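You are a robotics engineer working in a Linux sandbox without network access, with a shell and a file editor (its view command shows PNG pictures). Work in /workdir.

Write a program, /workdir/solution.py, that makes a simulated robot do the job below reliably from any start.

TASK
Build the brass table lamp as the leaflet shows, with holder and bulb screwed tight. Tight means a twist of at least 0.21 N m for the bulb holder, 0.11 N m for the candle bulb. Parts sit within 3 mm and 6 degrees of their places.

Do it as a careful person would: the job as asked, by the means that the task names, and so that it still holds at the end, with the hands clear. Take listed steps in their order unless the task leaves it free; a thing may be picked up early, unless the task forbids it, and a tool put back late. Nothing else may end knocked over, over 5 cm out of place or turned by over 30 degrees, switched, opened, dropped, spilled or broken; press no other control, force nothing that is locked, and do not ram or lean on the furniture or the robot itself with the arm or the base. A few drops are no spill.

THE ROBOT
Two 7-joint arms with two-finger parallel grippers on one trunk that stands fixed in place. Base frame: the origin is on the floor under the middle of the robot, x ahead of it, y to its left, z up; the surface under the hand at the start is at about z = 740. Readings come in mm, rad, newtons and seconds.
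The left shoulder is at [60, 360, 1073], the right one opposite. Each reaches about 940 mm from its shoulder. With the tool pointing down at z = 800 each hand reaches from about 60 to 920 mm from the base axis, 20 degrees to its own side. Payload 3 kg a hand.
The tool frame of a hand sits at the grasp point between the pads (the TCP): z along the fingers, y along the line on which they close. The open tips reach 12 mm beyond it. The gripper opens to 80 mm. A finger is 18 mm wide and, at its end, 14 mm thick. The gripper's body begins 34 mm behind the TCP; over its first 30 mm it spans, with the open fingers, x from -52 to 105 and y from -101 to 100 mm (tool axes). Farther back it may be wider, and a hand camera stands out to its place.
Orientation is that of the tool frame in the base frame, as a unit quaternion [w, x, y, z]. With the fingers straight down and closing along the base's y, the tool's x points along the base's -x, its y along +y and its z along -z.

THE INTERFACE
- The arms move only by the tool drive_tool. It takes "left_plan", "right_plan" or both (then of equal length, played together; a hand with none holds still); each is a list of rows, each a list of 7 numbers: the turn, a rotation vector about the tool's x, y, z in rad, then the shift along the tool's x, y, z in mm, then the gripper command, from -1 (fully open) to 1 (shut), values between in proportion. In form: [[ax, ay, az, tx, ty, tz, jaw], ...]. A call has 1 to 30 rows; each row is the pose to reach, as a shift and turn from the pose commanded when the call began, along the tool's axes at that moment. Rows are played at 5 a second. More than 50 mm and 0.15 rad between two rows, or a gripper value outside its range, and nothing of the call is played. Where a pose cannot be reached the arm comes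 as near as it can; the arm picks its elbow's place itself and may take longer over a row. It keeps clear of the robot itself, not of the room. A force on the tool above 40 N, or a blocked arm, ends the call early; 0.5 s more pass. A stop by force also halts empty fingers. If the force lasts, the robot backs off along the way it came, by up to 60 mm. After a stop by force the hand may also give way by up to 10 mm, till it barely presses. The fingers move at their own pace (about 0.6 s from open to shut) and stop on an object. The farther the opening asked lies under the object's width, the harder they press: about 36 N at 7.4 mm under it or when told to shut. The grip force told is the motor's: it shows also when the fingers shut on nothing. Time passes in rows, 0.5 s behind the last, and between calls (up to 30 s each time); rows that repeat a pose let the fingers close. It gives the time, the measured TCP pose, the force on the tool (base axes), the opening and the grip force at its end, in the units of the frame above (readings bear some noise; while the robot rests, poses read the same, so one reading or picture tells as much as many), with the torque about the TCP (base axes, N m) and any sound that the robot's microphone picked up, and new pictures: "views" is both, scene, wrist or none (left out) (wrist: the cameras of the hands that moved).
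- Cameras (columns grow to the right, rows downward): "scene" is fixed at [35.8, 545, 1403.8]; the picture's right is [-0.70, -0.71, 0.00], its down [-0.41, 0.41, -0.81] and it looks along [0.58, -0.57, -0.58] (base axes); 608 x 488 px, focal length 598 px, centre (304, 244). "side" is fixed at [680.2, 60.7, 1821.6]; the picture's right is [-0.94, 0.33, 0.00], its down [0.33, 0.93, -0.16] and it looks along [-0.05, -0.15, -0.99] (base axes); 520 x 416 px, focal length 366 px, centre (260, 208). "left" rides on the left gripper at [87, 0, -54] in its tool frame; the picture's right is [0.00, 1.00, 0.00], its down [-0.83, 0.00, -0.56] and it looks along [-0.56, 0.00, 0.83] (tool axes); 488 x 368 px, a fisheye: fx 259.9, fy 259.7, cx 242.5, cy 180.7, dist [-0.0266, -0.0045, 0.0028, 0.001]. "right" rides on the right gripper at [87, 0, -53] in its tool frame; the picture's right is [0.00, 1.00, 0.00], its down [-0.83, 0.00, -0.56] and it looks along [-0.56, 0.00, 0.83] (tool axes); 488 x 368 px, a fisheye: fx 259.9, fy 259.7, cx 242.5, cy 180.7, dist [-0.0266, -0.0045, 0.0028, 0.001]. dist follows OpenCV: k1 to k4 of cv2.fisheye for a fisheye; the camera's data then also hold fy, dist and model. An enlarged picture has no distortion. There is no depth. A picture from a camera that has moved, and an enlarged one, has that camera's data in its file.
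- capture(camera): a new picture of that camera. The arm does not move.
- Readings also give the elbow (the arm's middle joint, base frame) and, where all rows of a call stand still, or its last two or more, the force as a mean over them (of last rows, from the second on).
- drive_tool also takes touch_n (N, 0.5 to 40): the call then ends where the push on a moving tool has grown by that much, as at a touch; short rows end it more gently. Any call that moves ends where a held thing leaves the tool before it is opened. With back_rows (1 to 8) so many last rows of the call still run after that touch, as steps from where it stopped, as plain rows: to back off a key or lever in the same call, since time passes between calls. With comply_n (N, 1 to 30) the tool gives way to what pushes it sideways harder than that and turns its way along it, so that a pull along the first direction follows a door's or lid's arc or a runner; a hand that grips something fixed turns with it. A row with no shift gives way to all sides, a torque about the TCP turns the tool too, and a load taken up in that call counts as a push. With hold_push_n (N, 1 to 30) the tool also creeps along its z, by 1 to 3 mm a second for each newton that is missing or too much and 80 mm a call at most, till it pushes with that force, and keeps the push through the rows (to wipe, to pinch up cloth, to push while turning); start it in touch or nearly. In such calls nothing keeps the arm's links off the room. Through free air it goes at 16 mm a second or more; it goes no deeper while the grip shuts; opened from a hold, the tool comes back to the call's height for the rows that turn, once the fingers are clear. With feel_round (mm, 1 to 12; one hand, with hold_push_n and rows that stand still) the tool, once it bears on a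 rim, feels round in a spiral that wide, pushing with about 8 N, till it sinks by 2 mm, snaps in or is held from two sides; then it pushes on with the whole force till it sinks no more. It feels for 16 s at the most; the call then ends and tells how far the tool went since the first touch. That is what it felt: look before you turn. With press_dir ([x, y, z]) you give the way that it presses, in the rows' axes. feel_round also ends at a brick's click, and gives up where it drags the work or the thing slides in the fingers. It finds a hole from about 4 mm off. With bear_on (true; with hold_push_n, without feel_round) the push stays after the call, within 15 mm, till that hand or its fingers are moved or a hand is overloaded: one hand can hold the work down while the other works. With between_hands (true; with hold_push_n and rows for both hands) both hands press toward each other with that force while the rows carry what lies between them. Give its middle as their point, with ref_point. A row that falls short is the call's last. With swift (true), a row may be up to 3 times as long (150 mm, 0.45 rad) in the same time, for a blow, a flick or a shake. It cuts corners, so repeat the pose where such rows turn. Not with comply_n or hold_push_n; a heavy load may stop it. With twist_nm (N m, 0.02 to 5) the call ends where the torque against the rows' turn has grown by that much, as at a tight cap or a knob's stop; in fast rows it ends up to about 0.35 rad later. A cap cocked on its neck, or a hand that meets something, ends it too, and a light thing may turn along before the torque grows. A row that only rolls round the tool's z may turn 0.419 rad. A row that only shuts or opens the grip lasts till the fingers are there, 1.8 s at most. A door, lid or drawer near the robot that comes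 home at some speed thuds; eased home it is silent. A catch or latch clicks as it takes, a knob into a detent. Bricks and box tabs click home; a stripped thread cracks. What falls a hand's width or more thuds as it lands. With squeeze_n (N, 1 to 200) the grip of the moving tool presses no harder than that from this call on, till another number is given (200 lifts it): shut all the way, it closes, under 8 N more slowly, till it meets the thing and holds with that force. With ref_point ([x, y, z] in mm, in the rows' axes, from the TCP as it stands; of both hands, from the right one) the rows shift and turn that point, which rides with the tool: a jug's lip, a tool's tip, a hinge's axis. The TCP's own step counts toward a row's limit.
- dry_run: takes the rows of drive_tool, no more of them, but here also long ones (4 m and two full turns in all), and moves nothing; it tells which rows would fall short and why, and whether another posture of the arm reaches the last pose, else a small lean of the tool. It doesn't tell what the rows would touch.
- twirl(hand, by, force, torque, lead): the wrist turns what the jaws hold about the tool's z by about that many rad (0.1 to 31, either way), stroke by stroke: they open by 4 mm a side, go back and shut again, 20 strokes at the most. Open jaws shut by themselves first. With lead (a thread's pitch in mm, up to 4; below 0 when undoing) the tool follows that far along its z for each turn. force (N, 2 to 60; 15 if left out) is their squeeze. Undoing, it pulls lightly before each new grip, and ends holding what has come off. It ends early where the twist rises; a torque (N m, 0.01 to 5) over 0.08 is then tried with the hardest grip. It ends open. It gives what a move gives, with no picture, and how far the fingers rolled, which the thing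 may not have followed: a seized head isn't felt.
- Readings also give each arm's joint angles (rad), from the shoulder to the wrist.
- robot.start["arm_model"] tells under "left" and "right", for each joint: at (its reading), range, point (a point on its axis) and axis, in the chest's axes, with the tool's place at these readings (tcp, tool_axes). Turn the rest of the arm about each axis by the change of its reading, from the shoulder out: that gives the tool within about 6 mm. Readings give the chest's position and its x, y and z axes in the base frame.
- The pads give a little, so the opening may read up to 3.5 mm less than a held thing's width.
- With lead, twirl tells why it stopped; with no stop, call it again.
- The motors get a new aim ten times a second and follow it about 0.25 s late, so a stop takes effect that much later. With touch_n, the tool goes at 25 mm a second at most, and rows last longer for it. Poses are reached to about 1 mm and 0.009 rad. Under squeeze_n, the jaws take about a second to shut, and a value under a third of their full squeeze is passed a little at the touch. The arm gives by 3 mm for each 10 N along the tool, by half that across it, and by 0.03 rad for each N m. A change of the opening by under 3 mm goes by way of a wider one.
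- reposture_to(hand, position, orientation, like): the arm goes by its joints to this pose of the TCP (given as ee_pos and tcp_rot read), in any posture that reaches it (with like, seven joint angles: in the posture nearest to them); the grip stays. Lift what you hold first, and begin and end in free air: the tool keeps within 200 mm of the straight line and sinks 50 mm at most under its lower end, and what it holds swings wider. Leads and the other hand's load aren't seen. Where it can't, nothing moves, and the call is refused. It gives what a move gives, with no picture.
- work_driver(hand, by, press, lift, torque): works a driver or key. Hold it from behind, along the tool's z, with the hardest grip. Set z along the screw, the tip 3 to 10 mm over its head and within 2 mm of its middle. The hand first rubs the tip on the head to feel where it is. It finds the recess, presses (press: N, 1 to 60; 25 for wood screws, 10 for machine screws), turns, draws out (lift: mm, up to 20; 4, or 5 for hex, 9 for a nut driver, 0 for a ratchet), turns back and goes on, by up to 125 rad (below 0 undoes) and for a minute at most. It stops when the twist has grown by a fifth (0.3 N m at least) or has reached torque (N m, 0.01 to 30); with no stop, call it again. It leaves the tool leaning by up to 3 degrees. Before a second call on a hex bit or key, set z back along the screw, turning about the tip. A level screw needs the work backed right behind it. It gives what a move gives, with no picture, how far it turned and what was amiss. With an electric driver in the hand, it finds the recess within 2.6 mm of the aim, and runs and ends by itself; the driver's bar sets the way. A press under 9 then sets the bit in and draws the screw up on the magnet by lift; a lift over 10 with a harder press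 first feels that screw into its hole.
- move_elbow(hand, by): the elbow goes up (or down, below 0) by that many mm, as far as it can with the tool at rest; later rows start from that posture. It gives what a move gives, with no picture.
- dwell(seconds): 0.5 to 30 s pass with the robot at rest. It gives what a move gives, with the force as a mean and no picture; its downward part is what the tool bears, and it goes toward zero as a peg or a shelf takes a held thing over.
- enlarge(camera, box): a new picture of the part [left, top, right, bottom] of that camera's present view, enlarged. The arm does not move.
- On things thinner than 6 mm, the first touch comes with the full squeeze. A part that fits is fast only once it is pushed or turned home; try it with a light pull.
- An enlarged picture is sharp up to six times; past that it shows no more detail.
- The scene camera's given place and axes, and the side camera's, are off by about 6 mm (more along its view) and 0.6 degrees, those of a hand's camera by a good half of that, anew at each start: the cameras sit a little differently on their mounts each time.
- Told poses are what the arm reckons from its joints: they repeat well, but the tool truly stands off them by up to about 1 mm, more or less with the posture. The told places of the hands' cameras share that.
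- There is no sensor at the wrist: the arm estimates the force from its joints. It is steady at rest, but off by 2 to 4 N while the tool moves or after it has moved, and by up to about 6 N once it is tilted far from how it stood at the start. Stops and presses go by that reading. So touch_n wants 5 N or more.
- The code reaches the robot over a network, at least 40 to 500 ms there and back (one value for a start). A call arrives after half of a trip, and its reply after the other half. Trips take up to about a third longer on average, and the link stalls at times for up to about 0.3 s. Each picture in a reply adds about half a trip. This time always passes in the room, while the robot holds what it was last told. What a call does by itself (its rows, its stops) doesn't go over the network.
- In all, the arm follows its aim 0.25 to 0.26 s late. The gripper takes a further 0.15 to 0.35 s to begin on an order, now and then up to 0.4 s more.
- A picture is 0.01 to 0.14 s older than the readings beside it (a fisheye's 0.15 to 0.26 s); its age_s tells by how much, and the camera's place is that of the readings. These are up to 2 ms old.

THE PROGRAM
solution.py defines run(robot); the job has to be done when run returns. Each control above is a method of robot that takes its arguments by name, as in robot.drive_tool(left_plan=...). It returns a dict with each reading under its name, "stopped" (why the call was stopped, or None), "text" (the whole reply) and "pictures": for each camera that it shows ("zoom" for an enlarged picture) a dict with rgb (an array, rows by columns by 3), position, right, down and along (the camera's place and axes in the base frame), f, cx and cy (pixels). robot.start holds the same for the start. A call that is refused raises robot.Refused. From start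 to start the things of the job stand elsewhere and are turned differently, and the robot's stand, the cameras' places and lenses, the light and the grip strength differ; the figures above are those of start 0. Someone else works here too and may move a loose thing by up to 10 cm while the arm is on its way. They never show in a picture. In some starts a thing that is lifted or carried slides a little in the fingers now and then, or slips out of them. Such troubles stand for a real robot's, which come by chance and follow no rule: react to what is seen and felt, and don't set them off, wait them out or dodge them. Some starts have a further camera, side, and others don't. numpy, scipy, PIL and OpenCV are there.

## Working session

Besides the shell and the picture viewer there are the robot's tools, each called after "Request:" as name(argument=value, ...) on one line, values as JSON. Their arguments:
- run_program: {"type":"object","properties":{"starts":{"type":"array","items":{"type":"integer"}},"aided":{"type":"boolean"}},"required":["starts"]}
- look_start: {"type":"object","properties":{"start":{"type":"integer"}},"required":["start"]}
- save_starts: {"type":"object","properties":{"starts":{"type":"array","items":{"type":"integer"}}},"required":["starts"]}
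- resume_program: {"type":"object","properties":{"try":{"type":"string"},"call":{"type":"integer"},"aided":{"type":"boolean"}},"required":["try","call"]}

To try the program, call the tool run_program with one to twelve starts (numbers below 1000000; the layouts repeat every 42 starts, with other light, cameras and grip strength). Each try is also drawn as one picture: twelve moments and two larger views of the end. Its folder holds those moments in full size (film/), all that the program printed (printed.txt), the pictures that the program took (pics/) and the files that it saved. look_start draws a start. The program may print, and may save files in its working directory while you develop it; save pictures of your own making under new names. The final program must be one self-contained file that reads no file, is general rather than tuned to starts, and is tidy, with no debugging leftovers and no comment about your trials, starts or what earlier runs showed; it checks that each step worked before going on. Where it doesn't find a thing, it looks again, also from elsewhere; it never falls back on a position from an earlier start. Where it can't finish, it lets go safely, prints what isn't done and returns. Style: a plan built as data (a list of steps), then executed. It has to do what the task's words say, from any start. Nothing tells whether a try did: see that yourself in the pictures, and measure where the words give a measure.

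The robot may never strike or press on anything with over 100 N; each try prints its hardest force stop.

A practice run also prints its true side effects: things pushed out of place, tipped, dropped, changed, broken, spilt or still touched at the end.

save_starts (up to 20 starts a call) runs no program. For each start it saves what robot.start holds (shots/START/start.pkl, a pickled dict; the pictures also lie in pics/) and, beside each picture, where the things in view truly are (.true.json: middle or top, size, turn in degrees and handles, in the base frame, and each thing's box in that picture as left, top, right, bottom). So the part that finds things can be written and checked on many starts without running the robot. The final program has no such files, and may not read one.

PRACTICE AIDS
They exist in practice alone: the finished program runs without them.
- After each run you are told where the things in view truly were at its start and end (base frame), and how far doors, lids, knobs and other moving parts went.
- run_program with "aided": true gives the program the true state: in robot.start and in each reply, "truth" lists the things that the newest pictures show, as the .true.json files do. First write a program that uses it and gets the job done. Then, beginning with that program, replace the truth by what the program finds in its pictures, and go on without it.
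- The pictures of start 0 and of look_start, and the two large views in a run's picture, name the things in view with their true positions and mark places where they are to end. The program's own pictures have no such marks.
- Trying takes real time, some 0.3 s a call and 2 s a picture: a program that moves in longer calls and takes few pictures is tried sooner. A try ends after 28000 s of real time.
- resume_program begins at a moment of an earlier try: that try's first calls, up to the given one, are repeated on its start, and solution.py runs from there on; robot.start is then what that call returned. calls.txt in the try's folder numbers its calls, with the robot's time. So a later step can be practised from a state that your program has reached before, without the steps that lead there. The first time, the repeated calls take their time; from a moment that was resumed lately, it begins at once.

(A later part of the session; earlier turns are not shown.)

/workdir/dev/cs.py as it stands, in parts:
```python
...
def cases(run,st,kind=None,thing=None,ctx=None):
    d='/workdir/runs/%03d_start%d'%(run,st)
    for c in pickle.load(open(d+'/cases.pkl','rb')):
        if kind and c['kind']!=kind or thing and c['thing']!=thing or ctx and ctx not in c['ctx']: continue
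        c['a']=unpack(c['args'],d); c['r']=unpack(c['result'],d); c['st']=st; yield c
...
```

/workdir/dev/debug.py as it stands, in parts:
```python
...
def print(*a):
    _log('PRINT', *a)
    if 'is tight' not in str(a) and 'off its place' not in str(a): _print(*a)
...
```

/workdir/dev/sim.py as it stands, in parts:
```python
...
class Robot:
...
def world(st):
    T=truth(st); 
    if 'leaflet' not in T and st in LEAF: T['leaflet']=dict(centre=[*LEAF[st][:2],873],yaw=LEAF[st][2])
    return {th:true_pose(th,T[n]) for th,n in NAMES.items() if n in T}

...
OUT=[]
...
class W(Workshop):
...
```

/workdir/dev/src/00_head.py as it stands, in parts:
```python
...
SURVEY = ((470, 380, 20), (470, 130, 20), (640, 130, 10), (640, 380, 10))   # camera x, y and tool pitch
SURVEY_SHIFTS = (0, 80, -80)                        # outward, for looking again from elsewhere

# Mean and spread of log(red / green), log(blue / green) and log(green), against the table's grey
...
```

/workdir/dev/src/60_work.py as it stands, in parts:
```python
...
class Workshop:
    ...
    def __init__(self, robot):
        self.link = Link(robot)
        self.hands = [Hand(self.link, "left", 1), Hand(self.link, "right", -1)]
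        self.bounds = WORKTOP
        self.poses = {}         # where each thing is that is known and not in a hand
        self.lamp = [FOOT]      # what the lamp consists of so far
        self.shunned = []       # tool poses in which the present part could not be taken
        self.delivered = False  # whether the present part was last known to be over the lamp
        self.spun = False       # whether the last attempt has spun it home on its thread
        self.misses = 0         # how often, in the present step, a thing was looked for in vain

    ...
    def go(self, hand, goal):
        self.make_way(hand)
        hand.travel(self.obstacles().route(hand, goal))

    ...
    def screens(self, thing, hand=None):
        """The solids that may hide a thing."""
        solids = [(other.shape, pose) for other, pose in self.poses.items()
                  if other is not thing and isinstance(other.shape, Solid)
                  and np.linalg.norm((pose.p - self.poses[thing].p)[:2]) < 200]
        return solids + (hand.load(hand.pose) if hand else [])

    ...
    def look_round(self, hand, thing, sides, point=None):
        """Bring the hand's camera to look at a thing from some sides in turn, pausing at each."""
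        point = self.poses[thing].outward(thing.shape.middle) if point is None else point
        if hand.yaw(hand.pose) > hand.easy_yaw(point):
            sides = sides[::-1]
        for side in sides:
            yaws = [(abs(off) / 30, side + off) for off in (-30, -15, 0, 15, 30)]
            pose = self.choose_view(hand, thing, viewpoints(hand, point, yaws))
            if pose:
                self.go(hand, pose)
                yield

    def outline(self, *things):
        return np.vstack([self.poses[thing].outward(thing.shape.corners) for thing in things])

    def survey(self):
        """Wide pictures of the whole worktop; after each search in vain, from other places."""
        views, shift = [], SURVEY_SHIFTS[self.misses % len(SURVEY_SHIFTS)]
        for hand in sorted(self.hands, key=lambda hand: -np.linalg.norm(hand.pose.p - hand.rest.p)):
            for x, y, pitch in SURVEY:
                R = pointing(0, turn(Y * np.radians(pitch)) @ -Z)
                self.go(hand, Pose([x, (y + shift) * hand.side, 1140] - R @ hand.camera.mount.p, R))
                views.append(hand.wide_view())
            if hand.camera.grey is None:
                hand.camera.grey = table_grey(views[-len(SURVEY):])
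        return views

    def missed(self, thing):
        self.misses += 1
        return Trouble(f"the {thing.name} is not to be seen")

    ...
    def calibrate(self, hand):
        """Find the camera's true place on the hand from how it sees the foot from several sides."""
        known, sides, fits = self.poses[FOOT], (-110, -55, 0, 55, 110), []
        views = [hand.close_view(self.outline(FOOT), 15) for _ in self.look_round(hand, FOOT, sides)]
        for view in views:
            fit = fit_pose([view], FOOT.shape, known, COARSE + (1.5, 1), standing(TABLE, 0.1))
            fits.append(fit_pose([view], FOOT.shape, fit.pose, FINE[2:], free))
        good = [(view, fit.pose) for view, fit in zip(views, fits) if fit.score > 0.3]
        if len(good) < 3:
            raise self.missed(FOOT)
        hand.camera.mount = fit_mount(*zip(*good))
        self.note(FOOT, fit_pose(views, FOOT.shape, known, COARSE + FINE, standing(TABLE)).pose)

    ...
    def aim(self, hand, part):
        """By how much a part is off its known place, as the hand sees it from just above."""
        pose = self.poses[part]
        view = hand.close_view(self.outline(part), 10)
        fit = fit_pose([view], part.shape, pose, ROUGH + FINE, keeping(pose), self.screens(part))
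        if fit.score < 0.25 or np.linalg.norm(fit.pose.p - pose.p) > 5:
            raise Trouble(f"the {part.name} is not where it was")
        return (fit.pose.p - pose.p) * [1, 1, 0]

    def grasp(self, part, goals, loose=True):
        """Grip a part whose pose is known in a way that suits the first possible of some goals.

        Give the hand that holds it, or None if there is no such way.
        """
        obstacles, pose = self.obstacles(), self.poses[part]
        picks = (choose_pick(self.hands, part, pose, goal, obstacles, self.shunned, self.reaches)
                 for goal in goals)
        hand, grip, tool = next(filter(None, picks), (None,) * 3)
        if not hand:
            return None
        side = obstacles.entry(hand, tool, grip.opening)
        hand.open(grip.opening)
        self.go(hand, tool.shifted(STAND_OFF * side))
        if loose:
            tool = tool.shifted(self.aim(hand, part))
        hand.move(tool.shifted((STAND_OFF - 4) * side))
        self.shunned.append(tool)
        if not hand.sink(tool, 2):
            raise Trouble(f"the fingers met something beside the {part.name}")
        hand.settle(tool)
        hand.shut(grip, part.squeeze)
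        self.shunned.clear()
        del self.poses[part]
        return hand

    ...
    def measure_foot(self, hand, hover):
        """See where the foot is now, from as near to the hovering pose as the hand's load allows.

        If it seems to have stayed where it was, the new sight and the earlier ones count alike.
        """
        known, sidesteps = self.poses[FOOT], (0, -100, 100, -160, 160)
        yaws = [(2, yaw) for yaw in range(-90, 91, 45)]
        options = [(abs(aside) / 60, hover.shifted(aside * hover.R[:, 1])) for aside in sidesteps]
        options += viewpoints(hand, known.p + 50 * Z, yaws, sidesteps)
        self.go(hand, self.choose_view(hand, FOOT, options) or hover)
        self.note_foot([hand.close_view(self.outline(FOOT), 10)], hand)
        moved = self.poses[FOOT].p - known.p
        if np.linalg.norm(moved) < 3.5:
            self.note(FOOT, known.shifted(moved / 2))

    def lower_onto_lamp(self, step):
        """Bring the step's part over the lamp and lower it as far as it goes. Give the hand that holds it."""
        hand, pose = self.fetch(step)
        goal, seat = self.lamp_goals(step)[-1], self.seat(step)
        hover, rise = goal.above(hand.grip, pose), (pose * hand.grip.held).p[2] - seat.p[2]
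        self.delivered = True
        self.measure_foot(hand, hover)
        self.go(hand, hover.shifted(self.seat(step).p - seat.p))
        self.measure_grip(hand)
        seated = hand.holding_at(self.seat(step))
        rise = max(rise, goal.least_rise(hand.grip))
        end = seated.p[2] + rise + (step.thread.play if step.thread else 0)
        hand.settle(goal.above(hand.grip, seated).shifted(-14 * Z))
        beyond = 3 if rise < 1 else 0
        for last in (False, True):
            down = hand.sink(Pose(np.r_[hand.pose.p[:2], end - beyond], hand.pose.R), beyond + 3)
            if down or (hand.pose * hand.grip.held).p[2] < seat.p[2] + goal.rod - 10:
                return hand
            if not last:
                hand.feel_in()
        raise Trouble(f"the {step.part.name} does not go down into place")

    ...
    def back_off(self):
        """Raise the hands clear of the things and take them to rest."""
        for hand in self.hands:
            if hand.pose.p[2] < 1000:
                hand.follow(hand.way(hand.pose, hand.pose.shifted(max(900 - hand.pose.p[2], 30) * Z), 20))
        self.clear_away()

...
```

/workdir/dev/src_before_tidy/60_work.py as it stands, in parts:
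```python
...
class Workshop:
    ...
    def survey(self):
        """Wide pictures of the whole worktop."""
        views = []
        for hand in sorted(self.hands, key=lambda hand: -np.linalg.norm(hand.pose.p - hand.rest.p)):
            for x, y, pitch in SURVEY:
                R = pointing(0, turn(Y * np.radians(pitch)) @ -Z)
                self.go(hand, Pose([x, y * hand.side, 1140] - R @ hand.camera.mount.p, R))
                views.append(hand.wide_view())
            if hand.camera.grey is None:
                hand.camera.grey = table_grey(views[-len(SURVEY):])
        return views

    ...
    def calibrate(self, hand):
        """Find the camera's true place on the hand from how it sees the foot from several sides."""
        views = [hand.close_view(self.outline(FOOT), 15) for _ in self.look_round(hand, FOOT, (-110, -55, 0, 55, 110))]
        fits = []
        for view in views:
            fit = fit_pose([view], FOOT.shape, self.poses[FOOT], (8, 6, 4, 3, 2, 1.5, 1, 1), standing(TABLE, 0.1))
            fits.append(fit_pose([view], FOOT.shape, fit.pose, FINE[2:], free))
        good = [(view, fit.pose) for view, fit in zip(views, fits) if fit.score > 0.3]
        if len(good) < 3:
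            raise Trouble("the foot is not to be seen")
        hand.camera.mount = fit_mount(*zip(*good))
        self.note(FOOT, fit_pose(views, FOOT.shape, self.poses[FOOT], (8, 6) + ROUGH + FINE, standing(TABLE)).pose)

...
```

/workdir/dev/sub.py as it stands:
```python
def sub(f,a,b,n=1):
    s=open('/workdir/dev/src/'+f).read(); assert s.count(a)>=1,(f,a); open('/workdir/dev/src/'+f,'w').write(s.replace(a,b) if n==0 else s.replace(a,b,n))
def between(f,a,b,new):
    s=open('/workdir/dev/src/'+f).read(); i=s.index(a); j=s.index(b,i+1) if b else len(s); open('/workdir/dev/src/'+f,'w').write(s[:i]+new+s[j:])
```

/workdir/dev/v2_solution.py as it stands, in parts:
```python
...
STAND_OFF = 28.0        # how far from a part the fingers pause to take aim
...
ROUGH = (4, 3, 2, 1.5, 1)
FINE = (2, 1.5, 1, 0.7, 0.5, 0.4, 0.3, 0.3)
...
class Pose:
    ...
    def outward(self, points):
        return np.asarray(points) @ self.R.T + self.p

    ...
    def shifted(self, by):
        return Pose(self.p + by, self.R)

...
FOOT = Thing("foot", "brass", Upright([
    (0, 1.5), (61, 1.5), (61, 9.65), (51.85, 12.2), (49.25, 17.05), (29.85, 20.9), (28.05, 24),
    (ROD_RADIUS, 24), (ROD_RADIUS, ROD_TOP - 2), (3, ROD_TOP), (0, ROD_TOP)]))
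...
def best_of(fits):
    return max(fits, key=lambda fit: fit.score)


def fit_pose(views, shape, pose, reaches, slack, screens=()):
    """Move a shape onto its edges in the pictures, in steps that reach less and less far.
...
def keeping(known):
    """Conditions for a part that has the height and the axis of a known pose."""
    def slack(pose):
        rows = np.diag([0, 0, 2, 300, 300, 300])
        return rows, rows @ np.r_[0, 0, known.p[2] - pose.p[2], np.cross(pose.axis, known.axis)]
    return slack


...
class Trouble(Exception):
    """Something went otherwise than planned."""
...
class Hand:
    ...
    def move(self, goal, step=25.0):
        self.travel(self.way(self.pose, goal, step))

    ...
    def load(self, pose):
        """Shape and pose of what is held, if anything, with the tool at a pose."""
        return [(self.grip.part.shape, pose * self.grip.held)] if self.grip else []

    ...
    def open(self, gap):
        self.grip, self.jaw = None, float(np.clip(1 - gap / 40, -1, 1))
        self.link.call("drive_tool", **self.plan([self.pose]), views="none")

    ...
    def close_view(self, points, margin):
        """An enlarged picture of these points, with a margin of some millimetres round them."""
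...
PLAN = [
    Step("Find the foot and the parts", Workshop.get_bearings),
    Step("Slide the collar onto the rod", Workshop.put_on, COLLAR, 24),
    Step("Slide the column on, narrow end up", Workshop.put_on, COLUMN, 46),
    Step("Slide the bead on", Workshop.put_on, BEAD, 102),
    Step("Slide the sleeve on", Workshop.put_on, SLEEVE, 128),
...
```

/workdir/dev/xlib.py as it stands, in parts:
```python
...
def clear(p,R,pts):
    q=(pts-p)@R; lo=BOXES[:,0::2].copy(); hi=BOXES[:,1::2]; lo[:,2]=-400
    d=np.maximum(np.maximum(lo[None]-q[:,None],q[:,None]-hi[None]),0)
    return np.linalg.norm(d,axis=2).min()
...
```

View /workdir/dev/m.png

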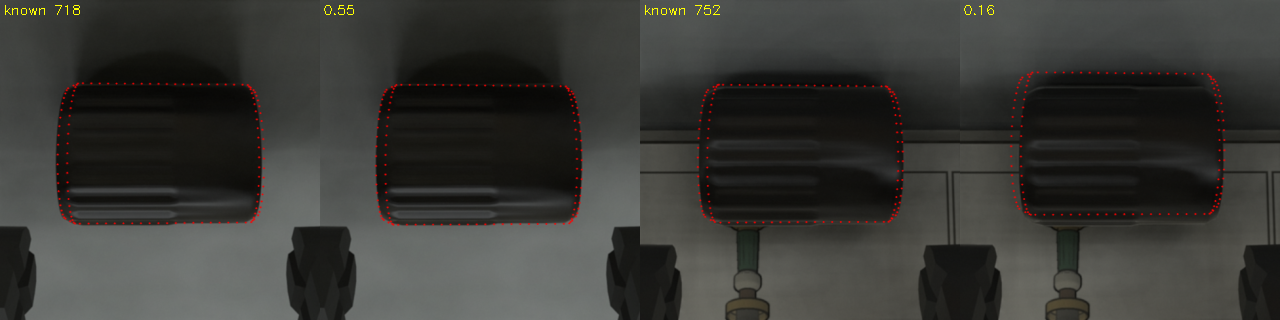

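```bash
cd /workdir/dev; cat > t52.py <<'E'
from cs import *
import sys
runs=[(26,s) for s in (126,127,128,129,130,132,135,138,139,141,144,148)]+[(33,s) for s in (0,4,9,31)]+[(25,s) for s in (21,23,27,29,30,33,34,35,38,40)]
A=[];B=[]
for run,st in runs[int(sys.argv[1])::2]:
    for c in cases(run,st,'fit_pose',None,'grasp'):
        views,shape,pose,_,_,scr=c['a']; f=fit_pose(views,shape,pose,FINE,keeping(pose),scr); r=c['r']
        A.append(r.score)
        if f.score>r.score and np.linalg.norm(f.pose.p-r.pose.p)>0.5 or r.score<0.33:
            t=np.array(c['truth']['centre'])
            print('aim',run,st,c['thing'],'%.2f'%r.score,(r.pose.outward(shape.middle)-t)[:2],'fine %.2f'%f.score,(f.pose.outward(shape.middle)-t)[:2])
    for c in cases(run,st,'fit_mounted'):
        views,shape,seat,scr=c['a']; r=c['r']; B.append(r.score)
        if r.score<0.52 or np.linalg.norm(r.pose.outward(shape.middle)-seat.outward(shape.middle))>1.6:
            f=fit_pose(views,shape,seat,FINE,free,scr); t=np.array(c['truth']['centre'])
            print('mnt',run,st,c['thing'],len(views),'%.2f'%r.score,(r.pose.outward(shape.middle)-t),'fine %.2f'%f.score,(f.pose.outward(shape.middle)-t))
print(len(A),np.percentile(A,[1,5,50]),len(B),np.percentile(B,[1,5,50]))
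E
export OMP_NUM_THREADS=1; (timeout 560 python3 t52.py 0 > a.out 2>&1 &); timeout 560 python3 t52.py 1 > b.out 2>&1; sleep 15; cat a.out b.out | sort | cut -c1-130 | head -70
```

```text
146 [0.32 0.52 0.64] 137 [0.08 0.21 0.6 ]
154 [0.04 0.14 0.63] 125 [0.08 0.46 0.6 ]
aim 25 27 bead 0.04 [ -5.36 -78.54] fine 0.04 [ -5.57 -78.63]
aim 25 30 column 0.04 [68.29 -3.84] fine 0.04 [68.48 -5.22]
aim 25 35 sleeve 0.02 [-91.5    2.38] fine 0.02 [-93.44   0.15]
aim 26 144 collar 0.02 [-25.92 -59.54] fine 0.02 [-28.98 -58.33]
aim 33 0 bead 0.04 [ 18.85 112.87] fine 0.01 [20.62 96.34]
aim 33 0 bulb holder 0.12 [-4.15  0.08] fine 0.39 [0.74 0.23]
aim 33 0 bulb holder 0.14 [-3.87 -0.03] fine 0.41 [0.85 0.11]
aim 33 0 bulb holder 0.14 [-4.14 -0.29] fine 0.40 [ 0.85 -0.14]
aim 33 0 bulb holder 0.14 [-4.44 -0.04] fine 0.39 [0.66 0.12]
aim 33 0 bulb holder 0.14 [-4.47 -0.09] fine 0.39 [0.64 0.08]
aim 33 0 bulb holder 0.16 [-4.25 -0.22] fine 0.38 [ 0.97 -0.01]
aim 33 0 bulb holder 0.17 [-4.58 -0.2 ] fine 0.40 [0.79 0.01]
aim 33 0 bulb holder 0.17 [-4.59 -0.18] fine 0.38 [0.85 0.01]
aim 33 0 sleeve 0.27 [-2.95  0.29] fine 0.66 [ 0.37 -0.02]
aim 33 4 bulb holder 0.30 [-1.28  0.07] fine 0.53 [ 0.92 -0.09]
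aim 33 4 column 0.34 [-0.94 -1.23] fine 0.76 [ 0.16 -1.26]
aim 33 4 sleeve 0.52 [-1.31  0.09] fine 0.58 [-0.8  -0.01]
mnt 25 21 bead 2 0.51 [ 0.09  0.57 -0.4 ] fine 0.51 [ 0.09  0.56 -0.39]
mnt 25 21 collar 2 0.52 [ 0.55  0.32 -0.14] fine 0.53 [ 0.54  0.32 -0.15]
mnt 25 21 cup 2 0.46 [-0.88  0.16  0.12] fine 0.48 [-0.9   0.15  0.18]
mnt 25 23 bulb 2 0.51 [-0.03  1.17 -0.76] fine 0.51 [-0.03  1.17 -0.76]
mnt 25 30 bead 2 0.51 [-0.6  -0.57 -0.18] fine 0.52 [-0.59 -0.58 -0.19]
mnt 25 30 bulb 2 0.53 [-0.25 -0.11  0.09] fine 0.25 [-0.14 -0.16 -0.8 ]
mnt 25 30 bulb 5 0.54 [-0.36 -0.01 -0.03] fine 0.33 [-0.35  0.03 -0.58]
mnt 25 30 collar 2 0.50 [-0.56 -0.54 -0.15] fine 0.49 [-0.58 -0.57 -0.17]
mnt 25 33 chimney 2 0.10 [ 64.42 181.11 163.66] fine 0.06 [ 63.98 180.2  151.29]
mnt 25 33 chimney 5 0.10 [ 63.   180.45 159.6 ] fine 0.07 [ 64.27 180.58 152.35]
mnt 25 35 bulb 2 0.47 [-0.09  0.86 -0.84] fine 0.46 [-0.09  0.86 -0.84]
mnt 25 38 cup 2 0.06 [-248.56   49.23  152.36] fine 0.07 [-246.34   47.44  151.33]
mnt 25 38 cup 5 0.06 [-246.39   47.83  157.17] fine 0.04 [-246.47   46.51  149.08]
mnt 25 40 bead 2 0.51 [-0.46 -0.56 -0.41] fine 0.51 [-0.45 -0.57 -0.43]
mnt 26 127 cup 2 0.51 [-0.47 -0.28 -0.41] fine 0.52 [-0.49 -0.3  -0.33]
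mnt 26 128 bulb 2 0.51 [-0.15  0.6  -0.82] fine 0.52 [-0.14  0.59 -0.8 ]
mnt 26 128 bulb holder 2 0.64 [-0.11 -0.2  -0.48] fine 0.25 [ 0.39  0.08 -3.95]
mnt 26 128 bulb holder 5 0.63 [-0.16 -0.28 -0.5 ] fine 0.26 [ 0.59  0.08 -3.11]
mnt 26 129 collar 2 0.31 [ 130.68 -318.92  174.96] fine 0.07 [ 143.32 -315.63   22.9 ]
mnt 26 129 collar 5 0.21 [ 158.22 -309.83  175.75] fine 0.06 [ 143.15 -314.47   22.1 ]
mnt 26 129 sleeve 2 0.50 [275.33 -10.16 161.32] fine 0.17 [275.1  -17.74 127.73]
mnt 26 129 sleeve 5 0.18 [276.51  -7.4  164.67] fine 0.14 [275.04 -17.7  127.98]
mnt 26 135 collar 2 0.18 [228.5   23.25 171.76] fine 0.06 [225.62  20.59  24.1 ]
mnt 26 135 collar 5 0.13 [229.28  21.55 174.68] fine 0.04 [225.48  21.79  22.86]
mnt 26 138 bulb holder 2 0.65 [ 0.17  1.41 -0.91] fine 0.24 [ 0.28  1.27 -3.45]
mnt 26 138 bulb holder 5 0.62 [ 0.04  1.19 -0.69] fine 0.27 [ 0.63  0.81 -3.24]
mnt 26 139 bead 2 0.50 [-0.12  0.13 -0.26] fine 0.50 [-0.12  0.12 -0.25]
mnt 26 139 bulb 2 0.47 [-1.14 -0.01 -0.41] fine 0.47 [-1.14 -0.01 -0.41]
mnt 26 144 chimney 2 0.49 [ 0.16 -0.39 -0.9 ] fine 0.48 [ 0.16 -0.38 -0.88]
mnt 26 148 chimney 2 0.45 [ 0.12 -0.02 -1.04] fine 0.43 [ 0.14 -0.02 -1.01]
mnt 26 148 cup 2 0.10 [215.74 175.5  167.27] fine 0.04 [217.44 175.95 146.89]
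mnt 26 148 cup 5 0.07 [216.56 175.14 179.13] fine 0.04 [217.41 176.13 147.52]
mnt 33 0 cup 2 0.50 [-0.09 -0.03 -0.04] fine 0.52 [-0.13 -0.06  0.04]
mnt 33 31 bulb 2 0.61 [-1.18  0.83 -0.26] fine 0.47 [-1.17  0.8  -0.42]
mnt 33 31 bulb 5 0.61 [-1.04  0.78 -0.26] fine 0.49 [-1.01  0.8  -0.48]
mnt 33 31 bulb holder 2 0.69 [-1.05  0.79 -0.45] fine 0.65 [-1.04  0.77 -0.46]
mnt 33 31 bulb holder 5 0.69 [-0.98  0.83 -0.46] fine 0.56 [-0.79  0.91 -0.78]
mnt 33 31 collar 2 0.51 [-0.86  0.77 -0.1 ] fine 0.52 [-0.84  0.77 -0.13]
mnt 33 4 bulb 2 0.52 [-0.8  -1.16 -0.82] fine 0.54 [-0.8  -1.11 -0.73]
mnt 33 4 bulb 2 0.58 [-0.53 -0.17 -0.08] fine 0.39 [-0.42 -0.16 -0.53]
mnt 33 4 bulb 5 0.59 [-0.59 -0.08 -0.15] fine 0.36 [-0.41 -0.12 -0.64]
mnt 33 4 bulb holder 2 0.66 [-0.56 -0.31 -0.64] fine 0.22 [-0.1  -0.13 -4.26]
mnt 33 4 bulb holder 5 0.65 [-0.62 -0.18 -0.49] fine 0.26 [ 0.15  0.23 -3.54]
mnt 33 4 cup 2 0.09 [229.03  25.22 155.69] fine 0.06 [230.3   24.46 148.62]
mnt 33 4 cup 5 0.07 [228.76  24.37 147.48] fine 0.05 [230.34  24.77 148.22]
mnt 33 9 bead 2 0.49 [-0.16 -1.19 -2.23] fine 0.50 [-0.17 -1.19 -2.23]
mnt 33 9 bulb 2 0.46 [-0.33 -0.23 -0.2 ] fine 0.26 [-0.04 -0.34 -1.19]
mnt 33 9 bulb 2 0.49 [-0.02 -1.06 -0.62] fine 0.49 [-0.01 -1.05 -0.65]
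mnt 33 9 bulb 2 0.49 [-1.08 -1.08 -0.63] fine 0.49 [-1.08 -1.09 -0.6 ]
mnt 33 9 bulb 5 0.50 [-0.28 -0.18  0.02] fine 0.43 [-0.29 -0.19 -0.2 ]
mnt 33 9 bulb holder 2 0.53 [-0.73 -1.21 -2.58] fine 0.53 [-0.73 -1.22 -2.59]
```

```bash
cd /workdir/dev; python3 - <<'E'
from sub import *
sub('60_work.py', '''        pose = self.poses[part]
        view = hand.close_view(self.outline(part), 10)
        fit = fit_pose([view], part.shape, pose, ROUGH + FINE, keeping(pose), self.screens(part))
''', '''        pose, views = self.poses[part], [hand.close_view(self.outline(part), 10)]
        fit = best_of(fit_pose(views, part.shape, pose, reaches, keeping(pose), self.screens(part))
                      for reaches in (FINE, ROUGH + FINE))
''')
sub('60_work.py', '''        self.go(hand, tool.shifted(STAND_OFF * side))
        if loose:
            tool = tool.shifted(self.aim(hand, part))
        hand.move(tool.shifted((STAND_OFF - 4) * side))
        self.shunned.append(tool)
''', '''        self.shunned.append(tool)
        self.go(hand, tool.shifted(STAND_OFF * side))
        if loose:
            tool = tool.shifted(self.aim(hand, part))
        hand.move(tool.shifted((STAND_OFF - 4) * side))
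''')
E
grep -n -A22 "def aim" src/60_work.py | head -50; python3 lint.py | tail -5
```

```text
264:    def aim(self, hand, part):
265-        """By how much a part is off its known place, as the hand sees it from just above."""
266-        pose, views = self.poses[part], [hand.close_view(self.outline(part), 10)]
267-        fit = best_of(fit_pose(views, part.shape, pose, reaches, keeping(pose), self.screens(part))
268-                      for reaches in (FINE, ROUGH + FINE))
269-        if fit.score < 0.25 or np.linalg.norm(fit.pose.p - pose.p) > 5:
270-            raise Trouble(f"the {part.name} is not where it was")
271-        return (fit.pose.p - pose.p) * [1, 1, 0]
272-
273-    def grasp(self, part, goals, loose=True):
274-        """Grip a part whose pose is known in a way that suits the first possible of some goals.
275-
276-        Give the hand that holds it, or None if there is no such way.
277-        """
278-        obstacles, pose = self.obstacles(), self.poses[part]
279-        picks = (choose_pick(self.hands, part, pose, goal, obstacles, self.shunned, self.reaches)
280-                 for goal in goals)
281-        hand, grip, tool = next(filter(None, picks), (None,) * 3)
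282-        if not hand:
283-            return None
284-        side = obstacles.entry(hand, tool, grip.opening)
285-        hand.open(grip.opening)
286-        self.shunned.append(tool)
free unused {'_pose'}
unused def __mul__
edges unused {'_eye'}
get_bearings unused {'_step'}
clear_away unused {'_step'}
```

```bash
cd /workdir/dev; cat > t53.py <<'E'
import pickle, glob, numpy as np, collections
S=collections.defaultdict(list)
for f in sorted(glob.glob('/workdir/runs/02[5-9]_start*/cases.pkl')+glob.glob('/workdir/runs/03[3-9]_start*/cases.pkl')):
    for c in pickle.load(open(f,'rb')):
        if c['result'][0]!='Fit' or not c['truth']: continue
        p,R,sc=c['result'][1]; t=np.array(c['truth']['centre']); tag=f.split('/')[3]
        if c['kind']=='identify':
            d=np.linalg.norm((p-t)[:2]); S['id '+c['thing']+(' ok' if d<50 else ' FALSE')].append((round(sc,2),tag))
        if c['kind']=='fit_pose' and c['thing']=='foot' and np.linalg.norm((p-t)[:2])<4 and c['ctx'][-1] in('measure_foot','inspect'): S['foot '+c['ctx'][-1]].append((round(sc,2),tag))
        if c['kind']=='fit_held': S['held '+c['thing']].append((round(sc,2),tag))
for k,v in sorted(S.items()):
    v.sort(reverse='FALSE' in k); print(k,len(v),'median',v[len(v)//2][0],[float(x[0]) for x in v[:5]],v[0][1])
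E
python3 t53.py | sed 's/np.float64//g'; grep -n "misses\|missed" src/60_work.py src/00_head.py
```

```text
foot inspect 600 median 0.6 [0.49, 0.5, 0.5, 0.51, 0.51] 029_start205
foot measure_foot 256 median 0.62 [0.34, 0.46, 0.47, 0.47, 0.48] 025_start23
held bead 44 median 0.53 [0.21, 0.22, 0.23, 0.24, 0.25] 033_start31
held bulb 36 median 0.58 [0.4, 0.44, 0.45, 0.46, 0.48] 033_start9
held bulb holder 40 median 0.66 [0.38, 0.43, 0.45, 0.45, 0.47] 033_start9
held chimney 26 median 0.69 [0.54, 0.55, 0.58, 0.59, 0.59] 026_start141
held collar 31 median 0.69 [0.61, 0.65, 0.66, 0.66, 0.66] 033_start9
held column 41 median 0.82 [0.36, 0.47, 0.47, 0.7, 0.73] 033_start4
held cup 34 median 0.6 [0.49, 0.52, 0.52, 0.52, 0.53] 025_start23
held shade 25 median 0.64 [0.52, 0.53, 0.56, 0.58, 0.6] 025_start21
held sleeve 39 median 0.84 [0.69, 0.7, 0.72, 0.72, 0.72] 033_start4
id bead FALSE 2 median 0.0 [0.0, 0.0] 033_start0
id bead ok 48 median 0.66 [0.52, 0.55, 0.56, 0.58, 0.59] 033_start9
id bulb FALSE 1 median 0.0 [0.0] 025_start29
id bulb holder ok 51 median 0.6 [0.53, 0.53, 0.53, 0.53, 0.53] 029_start178
id bulb ok 37 median 0.66 [0.55, 0.56, 0.6, 0.61, 0.62] 026_start135
id chimney FALSE 3 median 0.68 [0.7, 0.68, 0.66] 026_start144
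id chimney ok 24 median 0.75 [0.69, 0.69, 0.7, 0.71, 0.71] 025_start29
id collar ok 38 median 0.76 [0.7, 0.73, 0.73, 0.74, 0.74] 026_start144
id column FALSE 1 median 0.0 [0.0] 025_start30
id column ok 42 median 0.83 [0.75, 0.75, 0.76, 0.76, 0.78] 033_start9
id cup FALSE 1 median 0.05 [0.05] 025_start8
id cup ok 40 median 0.8 [0.22, 0.23, 0.74, 0.76, 0.76] 025_start8
id shade ok 26 median 0.68 [0.63, 0.65, 0.66, 0.67, 0.67] 025_start21
id sleeve FALSE 1 median 0.0 [0.0] 025_start35
id sleeve ok 44 median 0.77 [0.65, 0.68, 0.68, 0.68, 0.7] 029_start205
src/60_work.py:37:        self.misses = 0         # how often, in the present step, a thing was looked for in vain
src/60_work.py:111:        views, shift = [], SURVEY_SHIFTS[self.misses % len(SURVEY_SHIFTS)]
src/60_work.py:121:    def missed(self, thing):
src/60_work.py:122:        self.misses += 1
src/60_work.py:228:        raise self.missed(part)
src/60_work.py:239:            raise self.missed(FOOT)
src/60_work.py:251:            raise self.missed(FOOT)
src/60_work.py:537:        self.misses = 0
```

```bash
cd /workdir/dev; python3 - <<'E'
from sub import *
sub('00_head.py', '''SURVEY_SHIFTS = (0, 80, -80)                        # outward, for looking again from elsewhere
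''', '''ATTEMPTS = (0, 0, 1, -1, 0.5, -0.5, 1, -1)          # how far aside each attempt at a step looks from
''')
sub('60_work.py', '''        self.misses = 0         # how often, in the present step, a thing was looked for in vain
''', '''        self.elsewhere = 0      # how far aside from the usual places the present attempt looks from
''')
sub('60_work.py', '''            yaws = [(abs(off) / 30, side + off) for off in (-30, -15, 0, 15, 30)]''',
 '''            yaws = [(abs(off) / 30, side + off + 25 * self.elsewhere) for off in (-30, -15, 0, 15, 30)]''')
sub('60_work.py', '''        """Wide pictures of the whole worktop; after each search in vain, from other places."""
        views, shift = [], SURVEY_SHIFTS[self.misses % len(SURVEY_SHIFTS)]
''', '''        """Wide pictures of the whole worktop."""
        views, shift = [], 80 * self.elsewhere
''')
sub('60_work.py', '''    def missed(self, thing):
        self.misses += 1
        return Trouble(f"the {thing.name} is not to be seen")

''', '')
sub('60_work.py', '''        raise self.missed(part)
''', '''        self.delivered = True
        raise Trouble(f"the {part.name} is not to be seen")
''')
sub('60_work.py', '''        if len(good) < 3:
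            raise self.missed(FOOT)''', '''        if len(good) < 3:
            raise Trouble("the foot is not where it was")''')
sub('60_work.py', '''raise self.missed(FOOT)''', '''raise Trouble("the foot is not to be seen")''')
sub('60_work.py', '''        known, sidesteps = self.poses[FOOT], (0, -100, 100, -160, 160)
''', '''        known, sidesteps = self.poses[FOOT], np.array([0, -100, 100, -160, 160]) + 45 * self.elsewhere
''')
sub('60_work.py', '''        self.misses = 0
        for _ in range(8):
            try:''', '''        for elsewhere in ATTEMPTS:
            self.elsewhere = elsewhere
            try:''')
sub('60_work.py', '''self.delivered = False  # whether the present part was last known to be over the lamp''', '''self.delivered = False  # whether the present part may be on the lamp already''')
E
python3 lint.py | tail -5; grep -n "misse[sd]" src/60_work.py; export OMP_NUM_THREADS=1; cat > t54.py <<'E'
import sim
from sim import *
for st in map(int,sys.argv[1:]):
  for e in (1,-1):
    R=Robot(st); w=W(R); w.poses=world(st); OUT.clear(); w.elsewhere=e; w.bounds=(np.array([290,-600]),np.array([1100,600]))
    for step in PLAN[1:-1]:
        try: w.back_off(); step.action(w,step)
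        except Trouble as t: OUT.append('TROUBLE(%s)'%t); break
    print(st,e,' '.join(o for o in OUT if o.startswith(('(','TROU'))),flush=True)
E
(timeout 400 python3 t54.py 5 9 37 > a.out 2>&1 &); timeout 400 python3 t54.py 4 22 41 > b.out 2>&1; sleep 5; cat a.out b.out; ./build.sh debug
```

```text
free unused {'_pose'}
unused def __mul__
edges unused {'_eye'}
get_bearings unused {'_step'}
clear_away unused {'_step'}
5 1 
5 -1 
9 1 
9 -1 
37 1 
37 -1 
4 1 (2 views)
4 -1 
22 1 
22 -1 
41 1 
41 -1 
```

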